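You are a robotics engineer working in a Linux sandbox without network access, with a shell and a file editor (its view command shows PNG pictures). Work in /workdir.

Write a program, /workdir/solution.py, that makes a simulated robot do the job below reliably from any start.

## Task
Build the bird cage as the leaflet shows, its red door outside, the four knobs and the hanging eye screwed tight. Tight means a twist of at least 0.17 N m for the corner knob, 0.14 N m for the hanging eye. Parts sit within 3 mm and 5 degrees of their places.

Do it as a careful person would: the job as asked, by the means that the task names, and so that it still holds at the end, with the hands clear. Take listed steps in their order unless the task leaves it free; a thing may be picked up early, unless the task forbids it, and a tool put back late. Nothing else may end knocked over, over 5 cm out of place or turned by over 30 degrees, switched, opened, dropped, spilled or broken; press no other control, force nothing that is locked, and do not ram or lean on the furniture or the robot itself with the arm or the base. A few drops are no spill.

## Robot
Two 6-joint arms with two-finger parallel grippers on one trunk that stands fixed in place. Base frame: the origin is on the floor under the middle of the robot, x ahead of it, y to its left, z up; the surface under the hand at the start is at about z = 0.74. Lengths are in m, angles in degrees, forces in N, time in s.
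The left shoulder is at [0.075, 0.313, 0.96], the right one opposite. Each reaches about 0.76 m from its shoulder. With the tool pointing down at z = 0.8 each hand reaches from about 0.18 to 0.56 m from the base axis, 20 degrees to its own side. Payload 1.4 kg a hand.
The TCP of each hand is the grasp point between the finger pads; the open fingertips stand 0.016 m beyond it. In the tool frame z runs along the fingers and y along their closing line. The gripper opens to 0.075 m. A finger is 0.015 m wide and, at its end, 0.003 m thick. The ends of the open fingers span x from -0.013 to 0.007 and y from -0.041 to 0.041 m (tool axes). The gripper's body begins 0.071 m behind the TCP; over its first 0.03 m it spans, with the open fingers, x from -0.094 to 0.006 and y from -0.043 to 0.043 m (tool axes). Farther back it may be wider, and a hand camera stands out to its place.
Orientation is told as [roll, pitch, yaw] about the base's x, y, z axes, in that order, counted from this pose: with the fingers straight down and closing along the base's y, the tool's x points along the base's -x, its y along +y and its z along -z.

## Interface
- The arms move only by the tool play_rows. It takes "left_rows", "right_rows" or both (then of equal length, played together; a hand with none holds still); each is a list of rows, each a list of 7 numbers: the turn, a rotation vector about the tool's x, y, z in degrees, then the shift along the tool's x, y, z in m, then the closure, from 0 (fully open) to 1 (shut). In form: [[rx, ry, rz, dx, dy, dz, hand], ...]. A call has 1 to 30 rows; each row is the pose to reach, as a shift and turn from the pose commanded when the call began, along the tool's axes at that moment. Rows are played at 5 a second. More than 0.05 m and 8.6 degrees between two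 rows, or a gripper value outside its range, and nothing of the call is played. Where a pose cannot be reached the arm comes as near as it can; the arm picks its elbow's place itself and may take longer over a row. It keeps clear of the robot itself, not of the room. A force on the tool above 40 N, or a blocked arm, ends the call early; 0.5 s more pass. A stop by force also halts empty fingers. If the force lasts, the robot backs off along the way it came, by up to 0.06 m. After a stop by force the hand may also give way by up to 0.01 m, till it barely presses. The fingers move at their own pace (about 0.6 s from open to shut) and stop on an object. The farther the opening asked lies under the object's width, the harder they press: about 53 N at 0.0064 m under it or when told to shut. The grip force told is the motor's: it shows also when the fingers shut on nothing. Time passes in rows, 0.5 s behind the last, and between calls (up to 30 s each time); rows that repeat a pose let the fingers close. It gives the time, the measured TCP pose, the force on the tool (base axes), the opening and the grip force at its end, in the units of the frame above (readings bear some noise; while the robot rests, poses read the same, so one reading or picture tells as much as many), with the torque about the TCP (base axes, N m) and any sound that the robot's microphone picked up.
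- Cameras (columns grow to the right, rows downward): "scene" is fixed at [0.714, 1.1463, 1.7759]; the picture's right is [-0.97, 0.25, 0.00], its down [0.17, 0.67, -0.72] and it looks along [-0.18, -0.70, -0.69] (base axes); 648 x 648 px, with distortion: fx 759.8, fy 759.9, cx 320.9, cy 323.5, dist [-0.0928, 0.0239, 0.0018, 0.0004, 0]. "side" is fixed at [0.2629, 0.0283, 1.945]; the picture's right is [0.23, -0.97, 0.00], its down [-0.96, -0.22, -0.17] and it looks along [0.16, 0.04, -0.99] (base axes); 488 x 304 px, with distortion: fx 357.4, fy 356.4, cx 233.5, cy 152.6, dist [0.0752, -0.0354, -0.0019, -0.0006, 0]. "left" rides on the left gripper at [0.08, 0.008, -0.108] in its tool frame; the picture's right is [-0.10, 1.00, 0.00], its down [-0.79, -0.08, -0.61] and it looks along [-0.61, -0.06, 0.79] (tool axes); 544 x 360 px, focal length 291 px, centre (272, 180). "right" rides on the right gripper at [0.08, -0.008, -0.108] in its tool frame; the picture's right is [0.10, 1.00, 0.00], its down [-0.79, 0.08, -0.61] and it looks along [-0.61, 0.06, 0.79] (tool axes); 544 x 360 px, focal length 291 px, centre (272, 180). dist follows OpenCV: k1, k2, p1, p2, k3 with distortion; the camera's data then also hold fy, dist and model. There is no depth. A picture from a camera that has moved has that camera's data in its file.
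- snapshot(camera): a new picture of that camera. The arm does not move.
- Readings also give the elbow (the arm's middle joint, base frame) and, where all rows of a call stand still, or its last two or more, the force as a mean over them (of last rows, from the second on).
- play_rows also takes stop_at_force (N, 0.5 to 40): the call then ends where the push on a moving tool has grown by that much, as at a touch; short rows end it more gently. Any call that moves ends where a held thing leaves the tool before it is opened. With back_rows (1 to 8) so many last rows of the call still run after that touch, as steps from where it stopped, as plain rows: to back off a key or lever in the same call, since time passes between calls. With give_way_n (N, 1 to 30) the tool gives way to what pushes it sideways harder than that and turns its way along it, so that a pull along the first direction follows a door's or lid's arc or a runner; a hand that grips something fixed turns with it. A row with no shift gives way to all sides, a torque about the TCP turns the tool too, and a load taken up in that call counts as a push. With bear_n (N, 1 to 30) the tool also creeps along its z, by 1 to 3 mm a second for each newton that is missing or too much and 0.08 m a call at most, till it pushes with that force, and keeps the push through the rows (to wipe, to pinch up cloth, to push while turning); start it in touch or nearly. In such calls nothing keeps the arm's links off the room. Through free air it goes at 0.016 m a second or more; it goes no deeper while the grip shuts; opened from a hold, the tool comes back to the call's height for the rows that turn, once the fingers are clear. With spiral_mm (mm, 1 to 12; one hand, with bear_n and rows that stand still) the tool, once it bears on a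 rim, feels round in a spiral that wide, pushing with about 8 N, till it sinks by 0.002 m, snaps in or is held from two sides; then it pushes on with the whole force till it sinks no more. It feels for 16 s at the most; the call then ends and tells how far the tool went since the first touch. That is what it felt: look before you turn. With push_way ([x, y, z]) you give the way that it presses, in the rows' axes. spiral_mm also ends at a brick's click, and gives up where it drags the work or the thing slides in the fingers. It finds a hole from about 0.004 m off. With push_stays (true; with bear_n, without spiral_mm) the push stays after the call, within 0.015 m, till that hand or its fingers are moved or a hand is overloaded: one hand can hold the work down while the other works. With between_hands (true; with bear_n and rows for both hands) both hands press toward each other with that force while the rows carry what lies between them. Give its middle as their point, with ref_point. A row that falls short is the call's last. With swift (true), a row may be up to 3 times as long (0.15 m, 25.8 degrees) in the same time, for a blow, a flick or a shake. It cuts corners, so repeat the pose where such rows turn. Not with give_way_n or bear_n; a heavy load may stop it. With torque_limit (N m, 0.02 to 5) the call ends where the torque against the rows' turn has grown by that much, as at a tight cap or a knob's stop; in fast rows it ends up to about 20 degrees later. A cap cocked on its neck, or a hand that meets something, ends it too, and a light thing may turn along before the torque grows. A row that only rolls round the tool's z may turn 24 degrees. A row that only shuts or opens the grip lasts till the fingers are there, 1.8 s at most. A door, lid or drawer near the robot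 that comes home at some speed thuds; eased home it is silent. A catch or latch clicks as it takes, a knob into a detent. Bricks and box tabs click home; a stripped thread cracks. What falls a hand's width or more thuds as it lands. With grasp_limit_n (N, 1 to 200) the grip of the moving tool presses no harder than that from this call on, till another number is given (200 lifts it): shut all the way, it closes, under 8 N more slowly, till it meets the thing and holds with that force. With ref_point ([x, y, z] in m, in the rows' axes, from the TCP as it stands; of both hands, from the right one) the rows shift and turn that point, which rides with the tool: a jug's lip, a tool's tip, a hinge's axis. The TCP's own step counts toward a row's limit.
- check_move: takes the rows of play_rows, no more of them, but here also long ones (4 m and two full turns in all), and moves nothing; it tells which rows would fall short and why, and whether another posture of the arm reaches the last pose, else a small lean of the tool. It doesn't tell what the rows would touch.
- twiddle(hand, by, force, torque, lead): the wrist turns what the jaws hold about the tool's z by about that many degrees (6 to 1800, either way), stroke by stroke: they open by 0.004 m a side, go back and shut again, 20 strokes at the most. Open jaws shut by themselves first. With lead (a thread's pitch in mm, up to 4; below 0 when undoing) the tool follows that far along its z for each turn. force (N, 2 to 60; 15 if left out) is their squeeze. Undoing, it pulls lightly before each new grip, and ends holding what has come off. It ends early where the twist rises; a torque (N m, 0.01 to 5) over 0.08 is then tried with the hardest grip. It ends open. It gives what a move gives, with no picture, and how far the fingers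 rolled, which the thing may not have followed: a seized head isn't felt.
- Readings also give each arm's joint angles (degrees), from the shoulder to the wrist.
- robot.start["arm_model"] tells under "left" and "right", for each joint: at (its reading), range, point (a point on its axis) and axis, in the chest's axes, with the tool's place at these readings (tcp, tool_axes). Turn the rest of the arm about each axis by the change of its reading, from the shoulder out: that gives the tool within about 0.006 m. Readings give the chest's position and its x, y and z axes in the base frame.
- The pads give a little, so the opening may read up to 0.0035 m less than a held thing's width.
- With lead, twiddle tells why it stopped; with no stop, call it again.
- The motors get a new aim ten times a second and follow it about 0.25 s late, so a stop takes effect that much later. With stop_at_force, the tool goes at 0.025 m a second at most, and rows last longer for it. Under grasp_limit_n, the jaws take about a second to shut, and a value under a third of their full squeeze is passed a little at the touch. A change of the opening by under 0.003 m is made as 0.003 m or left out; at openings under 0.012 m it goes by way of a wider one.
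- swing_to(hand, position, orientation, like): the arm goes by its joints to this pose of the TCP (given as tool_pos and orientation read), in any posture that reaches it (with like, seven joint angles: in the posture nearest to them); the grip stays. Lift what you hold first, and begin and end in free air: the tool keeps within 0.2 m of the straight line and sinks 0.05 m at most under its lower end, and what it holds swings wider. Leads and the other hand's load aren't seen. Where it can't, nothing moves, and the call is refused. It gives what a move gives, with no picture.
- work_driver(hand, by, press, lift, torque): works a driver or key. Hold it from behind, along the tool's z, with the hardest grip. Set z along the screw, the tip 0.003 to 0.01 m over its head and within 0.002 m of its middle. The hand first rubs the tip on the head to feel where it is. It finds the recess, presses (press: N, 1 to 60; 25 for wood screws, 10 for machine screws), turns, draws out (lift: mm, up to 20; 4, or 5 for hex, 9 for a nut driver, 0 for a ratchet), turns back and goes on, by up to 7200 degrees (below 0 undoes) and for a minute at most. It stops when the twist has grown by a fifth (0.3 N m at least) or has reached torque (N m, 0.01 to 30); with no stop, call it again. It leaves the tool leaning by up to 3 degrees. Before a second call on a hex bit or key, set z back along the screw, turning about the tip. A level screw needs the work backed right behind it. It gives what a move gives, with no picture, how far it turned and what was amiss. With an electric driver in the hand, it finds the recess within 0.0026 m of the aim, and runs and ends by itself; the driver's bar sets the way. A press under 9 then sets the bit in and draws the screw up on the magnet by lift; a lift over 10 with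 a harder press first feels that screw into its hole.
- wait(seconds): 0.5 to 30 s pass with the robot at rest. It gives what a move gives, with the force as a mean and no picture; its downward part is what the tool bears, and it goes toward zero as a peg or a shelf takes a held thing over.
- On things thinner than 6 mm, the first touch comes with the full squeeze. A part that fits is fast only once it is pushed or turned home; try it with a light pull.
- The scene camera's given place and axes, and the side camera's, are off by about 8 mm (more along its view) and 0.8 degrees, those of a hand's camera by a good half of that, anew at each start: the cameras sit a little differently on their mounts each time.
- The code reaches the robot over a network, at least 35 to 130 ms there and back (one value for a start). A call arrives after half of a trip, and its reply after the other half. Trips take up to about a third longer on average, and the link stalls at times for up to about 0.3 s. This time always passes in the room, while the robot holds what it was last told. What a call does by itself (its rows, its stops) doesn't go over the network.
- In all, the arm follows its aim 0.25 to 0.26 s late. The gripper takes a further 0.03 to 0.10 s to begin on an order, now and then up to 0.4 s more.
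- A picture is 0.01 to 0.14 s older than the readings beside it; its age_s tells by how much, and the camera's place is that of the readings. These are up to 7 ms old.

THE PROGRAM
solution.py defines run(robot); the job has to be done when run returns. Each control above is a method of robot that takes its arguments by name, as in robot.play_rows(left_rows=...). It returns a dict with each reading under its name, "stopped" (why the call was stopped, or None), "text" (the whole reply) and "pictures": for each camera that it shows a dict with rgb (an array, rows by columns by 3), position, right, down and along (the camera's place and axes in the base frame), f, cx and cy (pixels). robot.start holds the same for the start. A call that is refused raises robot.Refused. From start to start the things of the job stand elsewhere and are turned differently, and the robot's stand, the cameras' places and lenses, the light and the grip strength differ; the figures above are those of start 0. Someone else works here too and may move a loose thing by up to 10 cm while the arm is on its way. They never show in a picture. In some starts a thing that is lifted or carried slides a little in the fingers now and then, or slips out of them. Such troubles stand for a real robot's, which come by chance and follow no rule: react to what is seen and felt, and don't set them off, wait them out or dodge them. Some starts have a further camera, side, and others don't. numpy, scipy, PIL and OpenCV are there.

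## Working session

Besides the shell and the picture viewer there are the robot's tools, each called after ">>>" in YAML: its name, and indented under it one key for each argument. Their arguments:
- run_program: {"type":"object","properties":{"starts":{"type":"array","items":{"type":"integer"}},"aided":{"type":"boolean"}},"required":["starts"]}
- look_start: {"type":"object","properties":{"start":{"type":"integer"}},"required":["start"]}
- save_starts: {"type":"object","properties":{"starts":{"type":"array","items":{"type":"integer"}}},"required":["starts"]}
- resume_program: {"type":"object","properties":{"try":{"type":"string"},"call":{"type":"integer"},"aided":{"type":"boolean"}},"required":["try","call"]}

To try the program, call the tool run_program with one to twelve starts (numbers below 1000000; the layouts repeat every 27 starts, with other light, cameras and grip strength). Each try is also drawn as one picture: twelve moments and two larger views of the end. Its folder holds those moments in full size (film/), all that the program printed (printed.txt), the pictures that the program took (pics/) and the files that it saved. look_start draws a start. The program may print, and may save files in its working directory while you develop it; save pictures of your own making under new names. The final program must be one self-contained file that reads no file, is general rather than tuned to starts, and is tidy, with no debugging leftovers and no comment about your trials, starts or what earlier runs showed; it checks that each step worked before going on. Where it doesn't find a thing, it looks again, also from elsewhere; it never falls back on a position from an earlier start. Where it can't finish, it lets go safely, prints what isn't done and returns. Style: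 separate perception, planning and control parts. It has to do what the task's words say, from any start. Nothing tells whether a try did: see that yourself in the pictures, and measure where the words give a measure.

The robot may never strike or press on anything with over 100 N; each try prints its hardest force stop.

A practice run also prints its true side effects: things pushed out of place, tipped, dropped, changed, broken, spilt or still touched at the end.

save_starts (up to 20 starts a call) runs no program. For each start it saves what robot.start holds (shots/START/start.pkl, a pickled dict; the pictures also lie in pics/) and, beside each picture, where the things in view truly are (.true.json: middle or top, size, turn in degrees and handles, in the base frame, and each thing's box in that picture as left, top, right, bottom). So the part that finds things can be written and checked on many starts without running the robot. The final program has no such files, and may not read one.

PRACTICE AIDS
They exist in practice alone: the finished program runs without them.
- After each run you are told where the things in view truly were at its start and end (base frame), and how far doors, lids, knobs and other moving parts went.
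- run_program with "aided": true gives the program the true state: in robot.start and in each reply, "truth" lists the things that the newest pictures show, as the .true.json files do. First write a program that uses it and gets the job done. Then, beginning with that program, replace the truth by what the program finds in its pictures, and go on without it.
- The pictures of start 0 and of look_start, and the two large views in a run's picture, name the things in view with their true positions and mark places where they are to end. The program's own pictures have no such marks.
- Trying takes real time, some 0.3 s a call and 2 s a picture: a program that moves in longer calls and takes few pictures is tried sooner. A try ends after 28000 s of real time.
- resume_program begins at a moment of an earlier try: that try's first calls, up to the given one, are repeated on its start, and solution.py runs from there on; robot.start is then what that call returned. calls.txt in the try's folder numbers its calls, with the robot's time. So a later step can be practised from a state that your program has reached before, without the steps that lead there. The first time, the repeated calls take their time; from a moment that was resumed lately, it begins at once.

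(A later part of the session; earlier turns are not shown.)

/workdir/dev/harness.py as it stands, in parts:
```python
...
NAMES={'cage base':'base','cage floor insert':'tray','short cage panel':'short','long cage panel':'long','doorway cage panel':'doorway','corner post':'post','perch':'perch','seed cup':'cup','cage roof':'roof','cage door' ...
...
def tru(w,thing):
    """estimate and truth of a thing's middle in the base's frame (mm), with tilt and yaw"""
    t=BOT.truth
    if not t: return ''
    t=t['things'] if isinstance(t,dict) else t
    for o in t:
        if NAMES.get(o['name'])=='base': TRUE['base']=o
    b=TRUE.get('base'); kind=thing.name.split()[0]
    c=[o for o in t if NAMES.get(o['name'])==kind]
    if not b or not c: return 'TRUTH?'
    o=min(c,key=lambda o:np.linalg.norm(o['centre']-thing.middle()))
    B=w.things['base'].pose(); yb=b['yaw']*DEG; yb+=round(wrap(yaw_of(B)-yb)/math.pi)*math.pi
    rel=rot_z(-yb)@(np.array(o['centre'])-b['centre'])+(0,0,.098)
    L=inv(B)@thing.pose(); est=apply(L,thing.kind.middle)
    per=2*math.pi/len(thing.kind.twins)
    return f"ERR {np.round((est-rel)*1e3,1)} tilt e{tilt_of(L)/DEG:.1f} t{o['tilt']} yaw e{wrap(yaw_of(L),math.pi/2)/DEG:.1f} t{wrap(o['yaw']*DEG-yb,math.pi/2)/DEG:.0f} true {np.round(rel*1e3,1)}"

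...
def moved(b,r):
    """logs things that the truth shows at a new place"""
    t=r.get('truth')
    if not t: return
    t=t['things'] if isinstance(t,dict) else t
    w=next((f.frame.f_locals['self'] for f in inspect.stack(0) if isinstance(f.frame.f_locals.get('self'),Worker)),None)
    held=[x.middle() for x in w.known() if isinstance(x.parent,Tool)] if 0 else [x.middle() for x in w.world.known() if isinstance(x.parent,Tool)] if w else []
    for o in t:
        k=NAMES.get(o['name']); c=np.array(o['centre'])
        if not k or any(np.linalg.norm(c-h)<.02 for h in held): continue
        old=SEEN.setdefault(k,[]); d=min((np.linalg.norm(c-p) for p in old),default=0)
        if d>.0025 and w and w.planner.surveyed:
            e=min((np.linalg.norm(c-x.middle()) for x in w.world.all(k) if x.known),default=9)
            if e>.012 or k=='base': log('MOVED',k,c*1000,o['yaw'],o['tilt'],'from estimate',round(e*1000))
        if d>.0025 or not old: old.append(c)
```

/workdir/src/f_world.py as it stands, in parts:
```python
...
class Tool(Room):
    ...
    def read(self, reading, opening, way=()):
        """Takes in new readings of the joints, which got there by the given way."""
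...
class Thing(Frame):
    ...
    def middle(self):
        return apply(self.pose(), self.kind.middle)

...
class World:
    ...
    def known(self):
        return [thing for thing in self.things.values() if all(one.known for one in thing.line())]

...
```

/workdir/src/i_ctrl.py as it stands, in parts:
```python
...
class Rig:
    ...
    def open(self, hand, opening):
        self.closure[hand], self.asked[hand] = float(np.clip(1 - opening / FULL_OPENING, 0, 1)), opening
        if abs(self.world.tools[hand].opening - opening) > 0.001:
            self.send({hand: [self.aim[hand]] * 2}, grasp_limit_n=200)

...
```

>>> run_program:
  starts: [27,28,29,30]
  aided: true

```text
start 27: the program ran to its end; ended at 1542 s after 727 calls; force stops 0; side effects: none; picture: runs/036_start27/film.png
truly, at the start (base frame, m): cage base middle [0.56, 0.186, 0.838], turned 28.0 degrees; cage floor insert middle [0.395, -0.085, 0.753], turned -90.0 degrees; short cage panel middle [0.45, 0.43, 0.823], turned -90.0 degrees; short cage panel middle [0.51, 0.43, 0.823], turned -90.0 degrees; doorway cage panel middle [0.565, 0.43, 0.823], turned -90.0 degrees; long cage panel middle [0.63, 0.43, 0.823], turned -90.0 degrees; cage door middle [0.57, 0.566, 0.753], turned 143.0 degrees; corner post middle [0.38, 0.515, 0.828], turned -90.0 degrees; corner post middle [0.38, 0.458, 0.828], turned -90.0 degrees; corner post middle [0.38, 0.401, 0.828], turned -90.0 degrees; corner post middle [0.38, 0.344, 0.828], turned -90.0 degrees; perch middle [0.43, 0.578, 0.787], turned -90.0 degrees; seed cup middle [0.476, -0.306, 0.755], turned 52.0 degrees; perch middle [0.51, 0.578, 0.787], turned -90.0 degrees; seed cup middle [0.376, -0.309, 0.755], turned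 93.0 degrees; cage roof middle [0.565, -0.113, 0.771], turned -87.0 degrees
truly, at the end (base frame, m): cage base middle [0.393, 0.007, 0.838], turned 71.0 degrees; cage floor insert middle [0.392, 0.006, 0.768], turned 71.0 degrees; short cage panel middle [0.423, 0.101, 0.838], turned 162.0 degrees; short cage panel middle [0.36, -0.089, 0.838], turned 161.0 degrees; doorway cage panel middle [0.321, 0.03, 0.838], turned -109.0 degrees; long cage panel middle [0.458, -0.016, 0.838], turned -108.0 degrees; cage door middle [0.31, 0.034, 0.808], turned -109.0 degrees; corner post middle [0.358, 0.124, 0.835], turned -110.0 degrees; corner post middle [0.294, -0.066, 0.835], turned 160.0 degrees; corner post middle [0.491, 0.079, 0.835], turned 158.0 degrees; corner post middle [0.427, -0.111, 0.835], turned 162.0 degrees; perch middle [0.404, -0.028, 0.798], turned 161.0 degrees; seed cup middle [0.441, 0.053, 0.774], turned 159.0 degrees; perch middle [0.381, 0.039, 0.798], turned 161.0 degrees; seed cup middle [0.344, -0.041, 0.774], turned -141.0 degrees; cage roof middle [0.393, 0.007, 0.946], turned -109.0 degrees

start 28: the program ran to its end; ended at 1224 s after 557 calls; force stops 0; side effects: none; picture: runs/036_start28/film.png
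truly, at the start (base frame, m): cage base middle [0.571, 0.163, 0.838], turned 8.0 degrees; cage floor insert middle [0.392, -0.126, 0.753], turned -89.0 degrees; short cage panel middle [0.45, 0.38, 0.823], turned -90.0 degrees; short cage panel middle [0.51, 0.38, 0.823], turned -90.0 degrees; doorway cage panel middle [0.565, 0.38, 0.823], turned -90.0 degrees; long cage panel middle [0.63, 0.38, 0.823], turned -90.0 degrees; cage door middle [0.338, 0.601, 0.745], turned -67.0 degrees; corner post middle [0.38, 0.465, 0.828], turned -90.0 degrees; corner post middle [0.38, 0.408, 0.828], turned -90.0 degrees; corner post middle [0.38, 0.351, 0.828], turned -90.0 degrees; corner post middle [0.38, 0.294, 0.828], turned -90.0 degrees; perch middle [0.43, 0.528, 0.787], turned -90.0 degrees; seed cup middle [0.424, -0.267, 0.755], turned 47.0 degrees; perch middle [0.51, 0.528, 0.787], turned -90.0 degrees; seed cup middle [0.572, -0.37, 0.755], turned -11.0 degrees; cage roof middle [0.579, -0.153, 0.771], turned -84.0 degrees
truly, at the end (base frame, m): cage base middle [0.4, 0.001, 0.838], turned 73.0 degrees; cage floor insert middle [0.399, 0.001, 0.768], turned 73.0 degrees; short cage panel middle [0.429, 0.096, 0.838], turned 163.0 degrees; short cage panel middle [0.37, -0.095, 0.838], turned 163.0 degrees; doorway cage panel middle [0.475, 0.378, 0.796], turned 179.0 degrees; long cage panel middle [0.466, -0.019, 0.838], turned -107.0 degrees; cage door middle [0.338, 0.601, 0.745], turned -67.0 degrees; corner post middle [0.362, 0.117, 0.835], turned -107.0 degrees; corner post middle [0.303, -0.074, 0.835], turned 163.0 degrees; corner post middle [0.496, 0.076, 0.835], turned 162.0 degrees; corner post middle [0.437, -0.115, 0.835], turned 166.0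 degrees; perch middle [0.412, -0.032, 0.798], turned 163.0 degrees; seed cup middle [0.352, -0.047, 0.774], turned 155.0 degrees; perch middle [0.386, 0.034, 0.798], turned 163.0 degrees; seed cup middle [0.446, 0.05, 0.774], turned 20.0 degrees; cage roof middle [0.609, -0.144, 0.771], turned -48.0 degrees

start 29: the program ran to its end; ended at 4004 s after 1882 calls; force stops 0; side effects: cg eye is still touched; picture: runs/036_start29/film.png
truly, at the start (base frame, m): cage base middle [0.596, -0.046, 0.838], turned -179.0 degrees; cage floor insert middle [0.388, -0.271, 0.753], turned 90.0 degrees; short cage panel middle [0.45, 0.28, 0.823], turned -90.0 degrees; short cage panel middle [0.51, 0.28, 0.823], turned -90.0 degrees; doorway cage panel middle [0.565, 0.28, 0.823], turned -90.0 degrees; long cage panel middle [0.63, 0.28, 0.823], turned -90.0 degrees; cage door middle [0.401, 0.512, 0.745], turned 113.0 degrees; corner post middle [0.38, 0.365, 0.828], turned -90.0 degrees; corner post middle [0.38, 0.308, 0.828], turned -90.0 degrees; corner post middle [0.38, 0.251, 0.828], turned -90.0 degrees; corner post middle [0.38, 0.194, 0.828], turned -90.0 degrees; perch middle [0.43, 0.428, 0.787], turned -90.0 degrees; seed cup middle [0.45, -0.472, 0.755], turned -49.0 degrees; perch middle [0.51, 0.428, 0.787], turned -90.0 degrees; seed cup middle [0.52, -0.51, 0.755], turned 6.0 degrees; cage roof middle [0.599, -0.291, 0.771], turned -81.0 degrees
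truly, at the end (base frame, m): cage base middle [0.401, -0.005, 0.838], turned -109.0 degrees; cage floor insert middle [0.401, -0.006, 0.768], turned 71.0 degrees; short cage panel middle [0.434, 0.089, 0.838], turned -19.0 degrees; short cage panel middle [0.369, -0.099, 0.838], turned 161.0 degrees; doorway cage panel middle [0.33, 0.019, 0.838], turned -110.0 degrees; long cage panel middle [0.468, -0.029, 0.838], turned -109.0 degrees; cage door middle [0.32, 0.023, 0.808], turned -110.0 degrees; corner post middle [0.369, 0.112, 0.835], turned -110.0 degrees; corner post middle [0.302, -0.076, 0.835], turned -107.0 degrees; corner post middle [0.501, 0.066, 0.835], turned -111.0 degrees; corner post middle [0.434, -0.123, 0.835], turned -110.0 degrees; perch middle [0.412, -0.04, 0.798], turned 160.0 degrees; seed cup middle [0.449, 0.041, 0.774], turned -17.0 degrees; perch middle [0.389, 0.028, 0.798], turned -20.0 degrees; seed cup middle [0.352, -0.052, 0.774], turned 135.0 degrees; cage roof middle [0.4, -0.005, 0.946], turned -109.0 degrees

start 30: the program ran to its end; ended at 2107 s after 852 calls; force stops 1, the hardest at 42 N; side effects: cg knob4 is still touched; picture: runs/036_start30/film.png
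truly, at the start (base frame, m): cage base middle [0.552, 0.08, 0.838], turned 70.0 degrees; cage floor insert middle [0.393, -0.258, 0.753], turned 90.0 degrees; short cage panel middle [0.45, 0.33, 0.823], turned -90.0 degrees; short cage panel middle [0.51, 0.33, 0.823], turned -90.0 degrees; doorway cage panel middle [0.565, 0.33, 0.823], turned -90.0 degrees; long cage panel middle [0.63, 0.33, 0.823], turned -90.0 degrees; cage door middle [0.444, 0.598, 0.745], turned -46.0 degrees; corner post middle [0.38, 0.415, 0.828], turned -90.0 degrees; corner post middle [0.38, 0.358, 0.828], turned -90.0 degrees; corner post middle [0.38, 0.301, 0.828], turned -90.0 degrees; corner post middle [0.38, 0.244, 0.828], turned -90.0 degrees; perch middle [0.43, 0.478, 0.787], turned -90.0 degrees; seed cup middle [0.444, -0.38, 0.755], turned -92.0 degrees; perch middle [0.51, 0.478, 0.787], turned -90.0 degrees; seed cup middle [0.508, -0.464, 0.755], turned -155.0 degrees; cage roof middle [0.568, -0.203, 0.771], turned -96.0 degrees
truly, at the end (base frame, m): cage base middle [0.407, 0.028, 0.838], turned 34.0 degrees; cage floor insert middle [0.408, 0.027, 0.768], turned 34.0 degrees; short cage panel middle [0.49, 0.085, 0.838], turned 124.0 degrees; short cage panel middle [0.324, -0.028, 0.838], turned -56.0 degrees; doorway cage panel middle [0.365, 0.091, 0.838], turned -146.0 degrees; long cage panel middle [0.445, -0.029, 0.838], turned -146.0 degrees; cage door middle [0.359, 0.1, 0.808], turned -146.0 degrees; corner post middle [0.451, 0.142, 0.835], turned -146.0 degrees; corner post middle [0.285, 0.03, 0.835], turned -146.0 degrees; corner post middle [0.529, 0.027, 0.835], turned 123.0 degrees; corner post middle [0.363, -0.086, 0.835], turned -144.0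 degrees; perch middle [0.397, -0.006, 0.798], turned 124.0 degrees; seed cup middle [0.341, 0.019, 0.774], turned -12.0 degrees; perch middle [0.418, 0.062, 0.798], turned 124.0 degrees; seed cup middle [0.475, 0.036, 0.774], turned -160.0 degrees; cage roof middle [0.407, 0.028, 0.946], turned -146.0 degrees
```

```bash
cd /workdir/dev; cat > S <<'E'
#!/bin/bash
# short summary of runs
for d in /workdir/runs/${1}*; do echo "== $(basename $d)"; grep -E 'CHECKPOINT [^o]|TROUBLE|STOPPED|MOVED|REFUSED|NOTE|DONE|Error|^cage\.|found' $d/log.txt | sed -E 's/CHECKPOINT //; s/TROUBLE/!!/' | cut -c1-${2:-110} | tr '\n' ';' | cut -c1-${3:-3000}; echo; done
E
chmod +x S; ./S 036
```

```text
== 036_start27
[41] MOVED cup [ 460. -351.  755.] 98.0 0 from estimate 9000;[53] survey 195s 136r;[82] knob 2 286s 183r;[97] knob 4 311s 200r;[108] found cup 2 [ 457.47 -357.5   755.  ] [ 371.33 -313.51  755.  ] 0;[108] !! there is no way to set the tray aside;[108] !! there is no way to set the tray aside;[108] !! there is no way to set the tray aside;[108] !! there is no way to set the tray aside;[118] MOVED roof [ 610. -221.  803.] -168.0 2 from estimate 117;[120] MOVED roof [ 616. -221.  771.] -169.0 0 from estimate 34;[123] roof 368s 232r;[132] MOVED tray [389. -81. 771.] -93.0 2 from estimate 21;[134] MOVED tray [575. 154. 973.] 19.0 3 from estimate 366;[135] MOVED tray [556. 185. 959.] 28.0 1 from estimate 40;[137] MOVED tray [553. 186. 778.] 28.0 2 from estimate 182;[156] tray 427s 266r;[172] MOVED base [548. 182. 843.] 30.0 1 from estimate 9;[173] MOVED base [394.   6. 855.] 70.0 2 from estimate 238;[173] MOVED tray [393.   8. 785.] 70.0 2 from estimate 238;[174] MOVED base [394.   7. 839.] 71.0 1 from estimate 9;[180] base 472s 288r;[180] tray 472s 288r;[189] MOVED cup [ 474. -307.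  803.] 51.0 4 from estimate 48;[192] MOVED cup [446.  45. 871.] 155.0 1 from estimate 365;[193] MOVED cup [440.  52. 813.] 160.0 2 from estimate 60;[195] MOVED cup [440.  53. 792.] 160.0 0 from estimate 20;[215] cup 1 533s 326r;[222] MOVED cup [ 459. -349.  783.] 99.0 0 from estimate 30;[224] MOVED cup [490. -49. 974.] -162.0 31 from estimate 230;[225] MOVED cup [345. -41. 810.] -141.0 2 from estimate 136;[227] MOVED cup [344. -40. 790.] -141.0 1 from estimate 21;[246] cup 2 577s 356r;[255] MOVED perch [428. 577. 822.] -90.0 0 from estimate 35;[259] MOVED perch [570. 148. 998.] -153.0 26 from estimate 480;[260] MOVED perch [403. -27. 851.] 161.0 0 from estimate 278;[262] MOVED perch [403. -26. 831.] 161.0 0 from estimate 21;[286] perch 1 652s 399r;[295] MOVED perch [510. 578. 822.] -90.0 1 from estimate 35;[297] !! the left arm finds no free path;[299] MOVED perch [387.  49. 849.] 163.0 1 from estimate 96;[302] MOVED perch [380.  42. 829.] 161.0 0 from estimate 20;[326] perch 2 754s 489r;[335] MOVED post [378. 345. 871.] -84.0 1 from estimate 43;[337] MOVED post [ 425. -109. 1031.] 165.0 1 from estimate 475;[339] MOVED post [ 426. -109. 1005.] 164.0 0 from estimate 39;[348] MOVED post [ 425. -110.  997.] 164.0 0 from estimate 22;[351] MOVED post [ 426. -110.  837.] 164.0 0 from estimate 172;[364] !! the post 1 is not down in its seat;[375] MOVED post [ 426. -110. 1022.] 167.0 0 from estimate 177;[379] MOVED post [ 426. -110. 1013.] 164.0 0 from estimate 30;[383] MOVED post [ 426. -110. 1001.] 165.0 0 from estimate 22;[399] !! the post 1 is not down in its seat;[418] MOVED post [ 426. -110.  843.] 163.0 0 from estimate 166;[431] post 1 934s 612r;[438] MOVED post [379. 400. 885.] -90.0 1 from estimate 57;[440] MOVED post [ 491.   79. 1043.] 164.0 1 from estimate 293;[442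] MOVED post [ 489.   78. 1020.] 164.0 1 from estimate 24;[450] MOVED post [491.  79. 847.] 165.0 0 from es

== 036_start28
[43] survey 138s 131r;[58] NOTE left hand out of reach, approached as far as the arm can row 3 (row 3: the arm would meet the robot';[59] knob 1 193s 160r;[59] !! there is no way to set the knob 2 aside;[60] NOTE left hand out of reach, approached as far as the arm can row 1 (row 1: the arm would meet the robot';[60] !! there is no way to set the knob 2 aside;[61] NOTE left hand out of reach, approached as far as the arm can row 1 (row 1: the arm would meet the robot';[77] knob 3 248s 207r;[92] knob 4 272s 224r;[92] !! there is no way to set the tray aside;[93] !! there is no way to set the tray aside;[103] MOVED roof [ 606. -138.  788.] -47.0 3 from estimate 38;[108] roof 299s 238r;[118] MOVED tray [567. 163. 954.] 8.0 2 from estimate 384;[120] MOVED tray [563. 166. 778.] 8.0 2 from estimate 177;[142] tray 352s 271r;[158] MOVED base [561. 161. 850.] 10.0 1 from estimate 15;[158] MOVED tray [561. 159. 780.] 10.0 1 from estimate 15;[159] MOVED base [417.  22. 862.] 65.0 2 from estimate 207;[159] MOVED tray [416.  22. 792.] 65.0 2 from estimate 209;[160] MOVED base [399.   4. 863.] 72.0 1 from estimate 232;[160] MOVED tray [399.   4. 793.] 72.0 1 from estimate 233;[161] MOVED base [398.   2. 838.] 72.0 0 from estimate 8;[167] base 399s 297r;[167] !! there is no way to set the knob 2 aside;[167] !! there is no way to set the knob 2 aside;[167] tray 399s 324r;[175] MOVED cup [ 573. -368.  782.] -11.0 0 from estimate 28;[179] MOVED cup [462.  44. 861.] 19.0 3 from estimate 332;[180] MOVED cup [440.  50. 811.] 21.0 2 from estimate 57;[182] MOVED cup [442.  45. 790.] 21.0 2 from estimate 22;[201] cup 1 485s 365r;[209] MOVED cup [ 424. -265.  783.] 47.0 0 from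 estimate 28;[211] MOVED cup [454. -51. 923.] 142.0 24 from estimate 181;[212] MOVED cup [349. -48. 809.] 158.0 1 from estimate 142;[214] MOVED cup [350. -48. 788.] 158.0 1 from estimate 22;[233] cup 2 530s 394r;[242] MOVED perch [428. 528. 823.] -90.0 1 from estimate 36;[245] !! the left arm finds no free path;[247] MOVED perch [562.  47. 998.] -164.0 28 from estimate 527;[248] MOVED perch [412. -34. 852.] 163.0 1 from estimate 223;[250] MOVED perch [413. -32. 831.] 163.0 0 from estimate 22;[264] perch 1 600s 449r;[272] MOVED perch [508. 527. 823.] -90.0 1 from estimate 36;[275] !! the left arm finds no free path;[277] MOVED perch [393.  40. 852.] 165.0 0 from estimate 91;[294] perch 2 671s 505r;[302] MOVED post [376. 295. 886.] -90.0 1 from estimate 58;[304] MOVED post [ 436. -114. 1042.] 165.0 1 from estimate 443;[306] MOVED post [ 436. -114. 1016.] 166.0 1 from estimate 27;[313] MOVED post [ 437. -115.  846.] 166.0 0 from estimate 162;[320] post 1 715s 533r;[327] MOVED post [377. 352. 886.] -90.0 1 from estimate 58;[329] MOVED post [ 496.   76. 1043.] 166.0 1 from estimate 289;[331] MOVED post [ 494.   76. 1020.] 166.0 1 from estimate 24;[338] MOVED post [496.  76. 850.] 165.0 1 from estimate 160;[345] post 2 758s 563r;[354] MOVED post [377. 409. 886.] -90.0 0 from estimate 58;[356] MOVED post [

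== 036_start29
[45] survey 143s 106r;[105] knob 1 296s 203r;[135] knob 2 369s 253r;[152] knob 3 410s 283r;[168] knob 4 452s 315r;[183] MOVED base [586. -49. 849.] 179.0 3 from estimate 12;[184] MOVED base [436. -15. 860.] -125.0 1 from estimate 157;[185] MOVED base [403.  -8. 861.] -112.0 2 from estimate 191;[186] MOVED base [404.  -6. 839.] -112.0 0 from estimate 5;[192] base 500s 340r;[200] MOVED tray [ 384. -271.  780.] 90.0 1 from estimate 27;[204] MOVED tray [ 445.   51. 1042.] 76.0 22 from estimate 419;[205] MOVED tray [398. -11. 960.] 74.0 2 from estimate 114;[207] MOVED tray [401. -11. 783.] 69.0 2 from estimate 178;[225] !! the tray is not down in its seat;[235] MOVED tray [400.  -3. 947.] 69.0 2 from estimate 175;[239] MOVED tray [399.  -2. 777.] 68.0 2 from estimate 180;[252] tray 610s 402r;[260] MOVED cup [ 449. -473.  783.] -49.0 0 from estimate 29;[264] MOVED cup [553. -21. 932.] -31.0 21 from estimate 486;[265] MOVED cup [453.  36. 811.] -18.0 1 from estimate 163;[267] MOVED cup [453.  35. 790.] -18.0 1 from estimate 21;[288] cup 1 668s 443r;[296] MOVED cup [ 517. -510.  781.] 6.0 1 from estimate 27;[298] MOVED cup [422. -55. 855.] 120.0 9 from estimate 127;[299] MOVED cup [349. -53. 810.] 133.0 1 from estimate 80;[301] MOVED cup [351. -53. 790.] 133.0 1 from estimate 22;[319] cup 2 719s 476r;[329] MOVED perch [428. 428. 825.] -90.0 1 from estimate 38;[331] !! the left arm finds no free path;[333] MOVED perch [476. -36. 905.] 165.0 14 from estimate 477;[334] MOVED perch [415. -43. 854.] 159.0 1 from estimate 75;[336] MOVED perch [415. -40. 832.] 158.0 0 from estimate 23;[350] perch 1 791s 527r;[357] MOVED perch [510. 427. 824.] -90.0 1 from estimate 37;[359] MOVED perch [393.  27. 851.] -22.0 1 from estimate 86;[376] perch 2 852s 573r;[385] MOVED post [379.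 191. 879.] -90.0 1 from estimate 51;[387] MOVED post [ 433. -125. 1044.] -111.0 2 from estimate 363;[389] MOVED post [ 431. -127. 1022.] -114.0 1 from estimate 23;[396] MOVED post [ 433. -126.  846.] -114.0 1 from estimate 164;[403] post 1 905s 602r;[412] MOVED post [379. 249. 876.] -90.0 1 from estimate 49;[414] MOVED post [ 504.   61. 1037.] -114.0 1 from estimate 282;[416] MOVED post [ 504.   59. 1017.] -114.0 1 from estimate 22;[423] MOVED post [506.  60. 850.] -114.0 0 from estimate 159;[433] post 2 958s 636r;[441] MOVED post [378. 309. 887.] -90.0 0 from estimate 59;[444] MOVED post [ 303.  -76. 1042.] -112.0 1 from estimate 246;[446] MOVED post [ 302.  -75. 1022.] -112.0 0 from estimate 21;[454] MOVED post [303. -75. 845.] -112.0 0 from estimate 134;[461] post 3 1012s 675r;[468] MOVED post [380. 366. 885.] -90.0 1 from estimate 57;[470] MOVED post [ 375.  111. 1042.] -112.0 1 from estimate 247;[472] MOVED post [ 374.  111. 1023.] -112.0 1 from estimate 20;[479] MOVED post [375. 111. 846.] -111.0 0 from estimate 135;[486] post 4 1054s 706r;[494] MOVED short [451. 279. 875.] -90.0 0 from estimate 52;[496] MOVED short [ 444.   84. 1018.] -22.0 2 from estimate 238;[498] MOVED short [441.  8

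== 036_start30
[46] survey 163s 150r;[63] knob 1 225s 175r;[63] !! there is no way to set the knob 2 aside;[63] !! there is no way to set the knob 2 aside;[80] knob 3 267s 204r;[94] MOVED base [539.  81. 850.] 70.0 3 from estimate 15;[95] MOVED base [394.  -1. 858.] 70.0 1 from estimate 175;[96] MOVED base [401.  -2. 838.] 71.0 0 from estimate 2;[102] base 304s 222r;[118] knob 2 358s 278r;[126] MOVED tray [ 388. -256.  799.] 90.0 1 from estimate 46;[128] MOVED tray [399.  -5. 962.] 71.0 1 from estimate 297;[130] MOVED tray [396.  -7. 781.] 71.0 1 from estimate 182;[153] tray 425s 325r;[162] MOVED cup [ 508. -464.  782.] -155.0 1 from estimate 29;[165] MOVED cup [446.  42. 812.] -122.0 1 from estimate 424;[167] MOVED cup [446.  41. 791.] -122.0 1 from estimate 21;[186] cup 1 486s 368r;[194] MOVED cup [ 442. -381.  783.] -92.0 0 from estimate 29;[196] MOVED cup [446. -45. 885.] 16.0 24 from estimate 145;[197] MOVED cup [352. -49. 812.] 25.0 0 from estimate 115;[199] MOVED cup [352. -50. 791.] 25.0 1 from estimate 22;[220] cup 2 548s 406r;[231] MOVED perch [429. 477. 823.] -90.0 0 from estimate 36;[233] MOVED perch [ 554.   88. 1008.] -147.0 28 from estimate 452;[234] MOVED perch [413. -35. 852.] 161.0 1 from estimate 242;[236] MOVED perch [412. -34. 830.] 161.0 0 from estimate 22;[249] perch 1 619s 455r;[257] MOVED perch [508. 478. 824.] -90.0 1 from estimate 37;[260] MOVED perch [399.  39. 854.] 163.0 1 from estimate 92;[277] perch 2 684s 502r;[287] MOVED post [379. 242. 879.] -90.0 1 from estimate 52;[289] MOVED post [ 435. -120. 1044.] -111.0 1 from estimate 404;[291] MOVED post [ 432. -121. 1022.] -112.0 1 from estimate 23;[298] MOVED post [ 434. -120.  847.] -111.0 0 from estimate 164;[305] post 1 738s 535r;[313] MOVED post [378. 303. 885.] -90.0 0 from estimate 57;[315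] MOVED post [ 501.   70. 1045.] 164.0 1 from estimate 290;[317] MOVED post [ 500.   69. 1019.] 163.0 1 from estimate 26;[325] MOVED post [501.  69. 853.] 163.0 0 from estimate 157;[332] post 2 785s 567r;[340] MOVED post [379. 358. 885.] -90.0 0 from estimate 57;[342] MOVED post [ 300.  -73. 1044.] -110.0 1 from estimate 250;[344] MOVED post [ 301.  -72. 1020.] -110.0 2 from estimate 25;[351] MOVED post [302. -73. 852.] -109.0 1 from estimate 136;[361] post 3 830s 603r;[369] MOVED post [379. 415. 885.] -90.0 1 from estimate 57;[371] MOVED post [ 368.  116. 1041.] -109.0 1 from estimate 246;[380] MOVED post [368. 115. 846.] -109.0 0 from estimate 136;[387] post 4 876s 637r;[395] MOVED short [448. 331. 881.] -90.0 0 from estimate 58;[397] MOVED short [ 435.   93. 1028.] 161.0 0 from estimate 283;[399] MOVED short [432.  92. 997.] 160.0 1 from estimate 31;[406] MOVED short [434.  92. 839.] 161.0 0 from estimate 146;[412] short 1 919s 670r;[419] MOVED short [510. 331. 879.] -90.0 1 from estimate 56;[422] MOVED short [ 456.  109. 1025.] 83.0 88 from estimate 190;[423] MOVED short [ 348.  -17. 1090.] 88.0 74 from estimate 178;[435] MOVED short [ 366.  -96. 1029.] -19.0 0 from estimate 105;[438] MOVE
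```

```bash
cd /workdir/dev; python - <<'E'
s=open('harness.py').read()
i=s.index("    held=[x.middle()"); j=s.index("    for o in t:\n        k=NAMES")
s=s[:i]+"    held=[x.name.split()[0] for x in w.world.known() if isinstance(x.parent,Tool)] if w else []\n    if any(f.function=='place_base' for f in inspect.stack(0)): return\n"+s[j:]
s=s.replace("any(np.linalg.norm(c-h)<.02 for h in held)","k in held")
open('harness.py','w').write(s)
E
sed -i 's/|MOVED//' S; sed -i 's/ | cut -c1-${2:-110}/ | sed -E "s\/ [0-9]+s [0-9]+r\/\/; s\/the \/\/g" | cut -c1-${2:-90}/' S; ./S 036 80 5000;  grep -h CHECKPOINT ../runs/036*/log.txt | grep -E 'roof|knob 4' | tail -8
```

```text
== 036_start27
[53] survey;[82] knob 2;[97] knob 4;[108] found cup 2 [ 457.47 -357.5   755.  ] [ 371.33 -313.51  755.  ] 0;[108] !! there is no way to set tray aside;[108] !! there is no way to set tray aside;[108] !! there is no way to set tray aside;[108] !! there is no way to set tray aside;[123] roof;[156] tray;[180] base;[180] tray;[215] cup 1;[246] cup 2;[286] perch 1;[297] !! left arm finds no free path;[326] perch 2;[364] !! post 1 is not down in its seat;[399] !! post 1 is not down in its seat;[431] post 1;[457] post 2;[485] post 3;[511] post 4;[537] short 1;[564] short 2;[581] doorway;[606] long;[651] doorway;[692] door;[721] roof;[726] NOTE left hand out of reach, approached as far as arm can row 10 (row 10: ;[727] REFUSED play_rows row 1 steps farther than a row can; nothing moved;    try: w.build(robot.start); log('DONE');

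== 036_start28
[43] survey;[58] NOTE left hand out of reach, approached as far as arm can row 3 (row 3: arm;[59] knob 1;[59] !! there is no way to set knob 2 aside;[60] NOTE left hand out of reach, approached as far as arm can row 1 (row 1: arm;[60] !! there is no way to set knob 2 aside;[61] NOTE left hand out of reach, approached as far as arm can row 1 (row 1: arm;[77] knob 3;[92] knob 4;[92] !! there is no way to set tray aside;[93] !! there is no way to set tray aside;[108] roof;[142] tray;[167] base;[167] !! there is no way to set knob 2 aside;[167] !! there is no way to set knob 2 aside;[167] tray;[201] cup 1;[233] cup 2;[245] !! left arm finds no free path;[264] perch 1;[275] !! left arm finds no free path;[294] perch 2;[320] post 1;[345] post 2;[372] post 3;[398] post 4;[423] short 1;[450] short 2;[467] doorway;[491] long;[499] STOPPED stopped in row 6 (left hand): held thing left tool; commanded pose;[499] !! left arm was stopped: stopped in row 6 (left hand): held thing left too;[557] found doorway [ 593.73 -147.76  754.64] [479.21 379.36 822.96] 84;[557] !! there is no way to bring doorway to its place;[557] !! there is no way to set doorway aside;[557] !! there is no way to bring doorway to its place;[557] !! there is no way to set doorway aside;[557] !! there is no way to bring doorway to its place;[557] !! there is no way to set doorway aside;[557] !! there is no way to bring doorway to its place;[557] !! there is no way to set doorway aside;[557] !! there is no way to bring doorway to its place;[557] !! there is no way to set doorway aside;[557] !! there is no way to bring doorway to its place;    try: w.build(robot.start); log('DONE');cage.NoWay: there is no way to bring doorway to its place;

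== 036_start29
[45] survey;[105] knob 1;[135] knob 2;[152] knob 3;[168] knob 4;[192] base;[225] !! tray is not down in its seat;[252] tray;[288] cup 1;[319] cup 2;[331] !! left arm finds no free path;[350] perch 1;[376] perch 2;[403] post 1;[433] post 2;[461] post 3;[486] post 4;[514] short 1;[558] !! short 2 is not down in its seat;[591] short 2;[608] doorway;[619] NOTE left hand out of reach, approached as far as arm can row 11 (row 11: ;[633] long;[660] doorway;[701] door;[727] roof;[921] STOPPED stopped in row 9 (left hand): torque grew by amount asked; command;[933] knob 3;[1046] STOPPED stopped in row 20 (right hand): torque grew by amount asked; comm;[1083] knob 4;[1261] STOPPED stopped in row 7 (right hand): torque grew by amount asked; comma;[1270] knob 1;[1394] STOPPED stopped in row 8 (left hand): torque grew by amount asked; comman;[1400] knob 2;[1521] STOPPED stopped in row 8 (right hand): torque grew by amount asked; comma;[1530] STOPPED stopped in row 3 (right hand): held thing left tool; commanded po;[1568] STOPPED stopped in row 3 (right hand): held thing left tool; commanded po;[1600] STOPPED stopped in row 3 (right hand): held thing left tool; commanded po;[1618] STOPPED stopped in row 7 (right hand): torque grew by amount asked; comma;[1628] STOPPED stopped in row 3 (right hand): held thing left tool; commanded po;[1661] STOPPED stopped in row 3 (right hand): held thing left tool; commanded po;[1693] STOPPED stopped in row 3 (right hand): held thing left tool; commanded po;[1726] STOPPED stopped in row 3 (right hand): held thing left tool; commanded po;[1762] STOPPED stopped in row 3 (right hand): held thing left tool; commanded po;[1795] STOPPED stopped in row 3 (right hand): held thing left tool; commanded po;[1827] STOPPED stopped in row 3 (right hand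): held thing left tool; commanded po;[1861] STOPPED stopped in row 3 (right hand): held thing left tool; commanded po;[1882] REFUSED play_rows row 1 steps farther than a row can; nothing moved;    try: w.build(robot.start); log('DONE');

== 036_start30
[46] survey;[63] knob 1;[63] !! there is no way to set knob 2 aside;[63] !! there is no way to set knob 2 aside;[80] knob 3;[102] base;[118] knob 2;[153] tray;[186] cup 1;[220] cup 2;[249] perch 1;[277] perch 2;[305] post 1;[332] post 2;[361] post 3;[387] post 4;[412] short 1;[458] short 2;[475] doorway;[500] long;[537] doorway;[577] door;[605] roof;[609] !! knob 4 is not as it was thought to be;[631] !! cage is not where it was;[645] STOPPED stopped in row 24 (right hand): force on tool passed its limit at ;[645] !! right arm was stopped: stopped in row 24 (right hand): force on tool pa;[661] found base [401.67  30.65 838.  ] [396.51   0.34 837.87] 0;[825] STOPPED stopped in row 5 (left hand): torque grew by amount asked; command;[836] knob 4;[845] !! left arm finds no free path;[846] !! left arm finds no free path;[847] !! left arm finds no free path;[848] !! left arm finds no free path;[849] !! left arm finds no free path;[850] !! left arm finds no free path;[851] !! left arm finds no free path;    try: w.build(robot.start); log('DONE');cage.Trouble: left arm finds no free path;

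[721] CHECKPOINT roof 1497s 997r
[92] CHECKPOINT knob 4 272s 224r
[108] CHECKPOINT roof 299s 238r
[168] CHECKPOINT knob 4 452s 315r
[727] CHECKPOINT roof 1498s 1007r
[1083] CHECKPOINT knob 4 2383s 1996r
[605] CHECKPOINT roof 1313s 928r
[836] CHECKPOINT knob 4 1888s 1718r
```

```bash
cd /workdir; wc src/*.py; ls dev; cat dev/harness.py; cat dev/build.sh
```

```text
   138    554   3647 src/a_geom.py
   142   1136   8625 src/b_shape.py
   138   1097   7413 src/c_arm.py
   323   2505  19700 src/d_see.py
   260   2038  13916 src/e_kit.py
   398   2357  20704 src/f_world.py
   209   1511  12940 src/g_find.py
   460   3382  28566 src/h_plan.py
   154    899   8156 src/i_ctrl.py
   299   1717  17026 src/j_job.py
   182   1083   9776 src/k_fit.py
   119    618   5973 src/l_job.py
  2822  18897 156442 total
L
S
__pycache__
am1.py
am2.py
am3.py
am4.py
ba.py
build.sh
built.py
cage.py
cal.py
cal2.py
cal3.py
cal4.py
col.py
e.py
e1.py
e2.py
e3.py
e4.py
e5.py
e6.py
e7.py
ed.py
env.py
explib.py
fake.py
fd.py
fd2.py
fing.py
fing2.py
fr.py
fr2.py
harness.py
kin0.py
kit0.py
lib2.py
mont.py
ov.py
routes.py
st.py
t.py
t2.py
tmp_find.py
top.py
tv.py
vs.py
why.py
x1.py
x10.py
x2.py
x3.py
x4.py
x5.py
x6.py
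x7.py
x8.py
x9.py
xfull.py
"""dev harness: logs calls and pictures, checkpoints the worker's state"""
import inspect,pickle,time,os,io,cv2,numpy as np,traceback
import cage
from cage import *
np.set_printoptions(precision=2,suppress=True,linewidth=220)
class Pk(pickle.Pickler):
    def persistent_id(s,o):
        if isinstance(o,Kind): return [k for k,v in KINDS.items() if v is o][0]
        if isinstance(o,Bot): return 'robot'
class Un(pickle.Unpickler):
    def persistent_load(s,k): return s.robot if k=='robot' else KINDS[k]
def dump(o,f):
    with open(f,'wb') as h: Pk(h).dump(o)
def undump(f,robot=None):
    u=Un(open(f,'rb')); u.robot=robot; return u.load()
def overlay(w,pic,k=1,only=None,cam=None):
    th=w.known(); im=(255*(pic.rgb/255.)**.8).astype('uint8'); im[pic.sight<50]=im[pic.sight<50]*(.85,.85,1)
    im=cv2.resize(im,None,fx=k,fy=k,interpolation=cv2.INTER_CUBIC)
    idx=[i for i,t in enumerate(th) if only is None or t.name in only]
    if idx:
      M=Marks(pic,[(t.kind.shape,inv(pic.place)@w.apparent(pic,t).pose()) for t in th],idx)
      if len(M.pixel):
        M.search(3,2); ok=(M.fits/(1+M.offsets**2)**2).max(1)
        for p,n,o in zip(M.pixel,M.normal,ok):
          q=(p+.5)*k-.5; t=n[::-1]*(1,-1)*k*.6
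          cv2.line(im,tuple(((q-t)*16).astype(int)),tuple(((q+t)*16).astype(int)),(0,255,255) if o>.2 else (255,0,255),1,cv2.LINE_AA,4)
    return im
class Bot:
    def __init__(s,robot,n=0): s.r=robot; s.start=robot.start; s.Refused=robot.Refused; s.n=n; s.f=open('trace.txt','w'); s.clock=0; s.t0=time.time(); s.truth=robot.start.get('truth')
    def __getattr__(s,name):
        def call(**k):
            s.n+=1
            try: r=getattr(s.r,name)(**k)
            except s.Refused as e: log('REFUSED',name,str(e)[:300]); raise
            s.last=r; s.clock=r.get('clock',s.clock); s.truth=r.get('truth') or s.truth
            moved(s,r)
            if r.get('stopped'): log('STOPPED',r['stopped'][:200])
            for key in r:
                if 'reach' in key or 'sound' in key or 'heard' in key: log('NOTE',key,str(r[key])[:200])
            s.f.write(f"#{s.n} {name} { {a:(len(b) if 'rows' in a else b) for a,b in k.items()} }\n{r.get('text','') if name!='snapshot' else ''}\n"); s.f.flush()
            return r
        return call
RAW=True; BOT=None; LOG=None
def log(*a):
    print(f'[{BOT.n}]',*a,file=LOG,flush=True)
def mm(g): return '['+' '.join(f'{v:.1f}' for v in g[:3]*1e3)+' | '+' '.join(f'{v:.1f}' for v in g[3:]/DEG)+']'
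def begin(robot,n=0,states=False):
    global BOT,LOG
    BOT=Bot(robot,n); LOG=open('log.txt','w'); os.makedirs('ov',exist_ok=True); os.makedirs('ck',exist_ok=True); cage.log=log; cage.mm=mm; cage.checkpoint=checkpoint; cage.lag=lag; cage.show=show; cage.tru=tru
    old=World.observe
    def observe(self,picture,only=None):
        if states:
            dump((self,dict(rgb=picture.rgb,f=picture.f,centre=picture.centre,name=picture.name,sight=picture.sight.astype('f2')),only),f'ov/{BOT.n:04d}.pkl')
        r=old(self,picture,only)
        cv2.imwrite(f'ov/{BOT.n:04d}_{picture.name}.jpg',overlay(self,picture)[...,::-1],[1,92])
        if RAW: cv2.imwrite(f'ov/{BOT.n:04d}_{picture.name}.png',picture.rgb[...,::-1])
        print(f'    see {BOT.n} {picture.name}',' '.join(f"{t.name.replace(' ','')}:{v:.2f}" for t,v in r.items()),file=LOG,flush=True)
        return r
    World.observe=observe
    def init(self,*a):
        Exception.__init__(self,*a); import inspect
        w=next((f.frame.f_locals['self'] for f in inspect.stack(0) if isinstance(f.frame.f_locals.get('self'),Worker)),None)
        if w: dump(w,f'ck/T{BOT.n}.pkl')
    Trouble.__init__=init
    return BOT
def checkpoint(w,tag=''):
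    dump(w,f'ck/{BOT.n}.pkl'); log('CHECKPOINT',tag,f'{BOT.clock:.0f}s {time.time()-BOT.t0:.0f}r')
def restore(robot,run,n,**k):
    b=begin(robot,n,**k); w=undump(f'/workdir/runs/{run}/ck/{n}.pkl',b)
    if not hasattr(w.world,'guises'): w.world.guises={h:Frame(w.world.belief,w.world.room,np.eye(4),ON_TABLE) for h in HANDS}
    for t in w.things.values(): vars(t).setdefault('misses',0)
    if not hasattr(w.planner,'reserved'): w.planner.reserved=[]
    if not hasattr(w.rig,'anchored'): w.rig.anchored={h:False for h in HANDS}
    return w
def show(legs):
    if not legs: return 'NONE'
    o=[]
    for h,s in legs:
        T=s.pose@h.grasp.tool; o.append(f"{h.hand[0]}{(h.grasp.centre*1e3).round().astype(int).tolist()}p{math.degrees(math.acos(-T[2,2])):.0f}>{s.kind}".replace(' ',''))
    return ' '.join(o)

def lag(hand,aims,reading,headings,tool,held):
    with open('lag.pkl','ab') as f: pickle.dump(dict(n=BOT.n,hand=hand,aims=aims,reading=reading,heading=headings[-1],weight=tool.arm.weight(tool.joints()),held=held and held.name,com=held and apply(held.local,held.kind.middle),q=tool.joints()),f)
NAMES={'cage base':'base','cage floor insert':'tray','short cage panel':'short','long cage panel':'long','doorway cage panel':'doorway','corner post':'post','perch':'perch','seed cup':'cup','cage roof':'roof','cage door':'door'}
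TRUE={}
def tru(w,thing):
    """estimate and truth of a thing's middle in the base's frame (mm), with tilt and yaw"""
    t=BOT.truth
    if not t: return ''
    t=t['things'] if isinstance(t,dict) else t
    for o in t:
        if NAMES.get(o['name'])=='base': TRUE['base']=o
    b=TRUE.get('base'); kind=thing.name.split()[0]
    c=[o for o in t if NAMES.get(o['name'])==kind]
    if not b or not c: return 'TRUTH?'
    o=min(c,key=lambda o:np.linalg.norm(o['centre']-thing.middle()))
    B=w.things['base'].pose(); yb=b['yaw']*DEG; yb+=round(wrap(yaw_of(B)-yb)/math.pi)*math.pi
    rel=rot_z(-yb)@(np.array(o['centre'])-b['centre'])+(0,0,.098)
    L=inv(B)@thing.pose(); est=apply(L,thing.kind.middle)
    per=2*math.pi/len(thing.kind.twins)
    return f"ERR {np.round((est-rel)*1e3,1)} tilt e{tilt_of(L)/DEG:.1f} t{o['tilt']} yaw e{wrap(yaw_of(L),math.pi/2)/DEG:.1f} t{wrap(o['yaw']*DEG-yb,math.pi/2)/DEG:.0f} true {np.round(rel*1e3,1)}"

SEEN={}
def moved(b,r):
    """logs things that the truth shows at a new place"""
    t=r.get('truth')
    if not t: return
    t=t['things'] if isinstance(t,dict) else t
    w=next((f.frame.f_locals['self'] for f in inspect.stack(0) if isinstance(f.frame.f_locals.get('self'),Worker)),None)
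    held=[x.name.split()[0] for x in w.world.known() if isinstance(x.parent,Tool)] if w else []
    if any(f.function=='place_base' for f in inspect.stack(0)): return
    for o in t:
        k=NAMES.get(o['name']); c=np.array(o['centre'])
        if not k or k in held: continue
        old=SEEN.setdefault(k,[]); d=min((np.linalg.norm(c-p) for p in old),default=0)
        if d>.0025 and w and w.planner.surveyed:
            e=min((np.linalg.norm(c-x.middle()) for x in w.world.all(k) if x.known),default=9)
            if e>.012 or k=='base': log('MOVED',k,c*1000,o['yaw'],o['tilt'],'from estimate',round(e*1000))
        if d>.0025 or not old: old.append(c)
#!/bin/bash
# usage: build.sh experiment.py  -> dev solution.py
cd /workdir; cat src/*.py > dev/cage.py
(echo "import sys,os; os.environ['OMP_NUM_THREADS']='1'; os.environ['OPENBLAS_NUM_THREADS']='1'; sys.path.insert(0,'/workdir/dev')"; echo "import harness; from harness import *"; cat dev/$1) > solution.py
cd dev; python -c "import cage"
```

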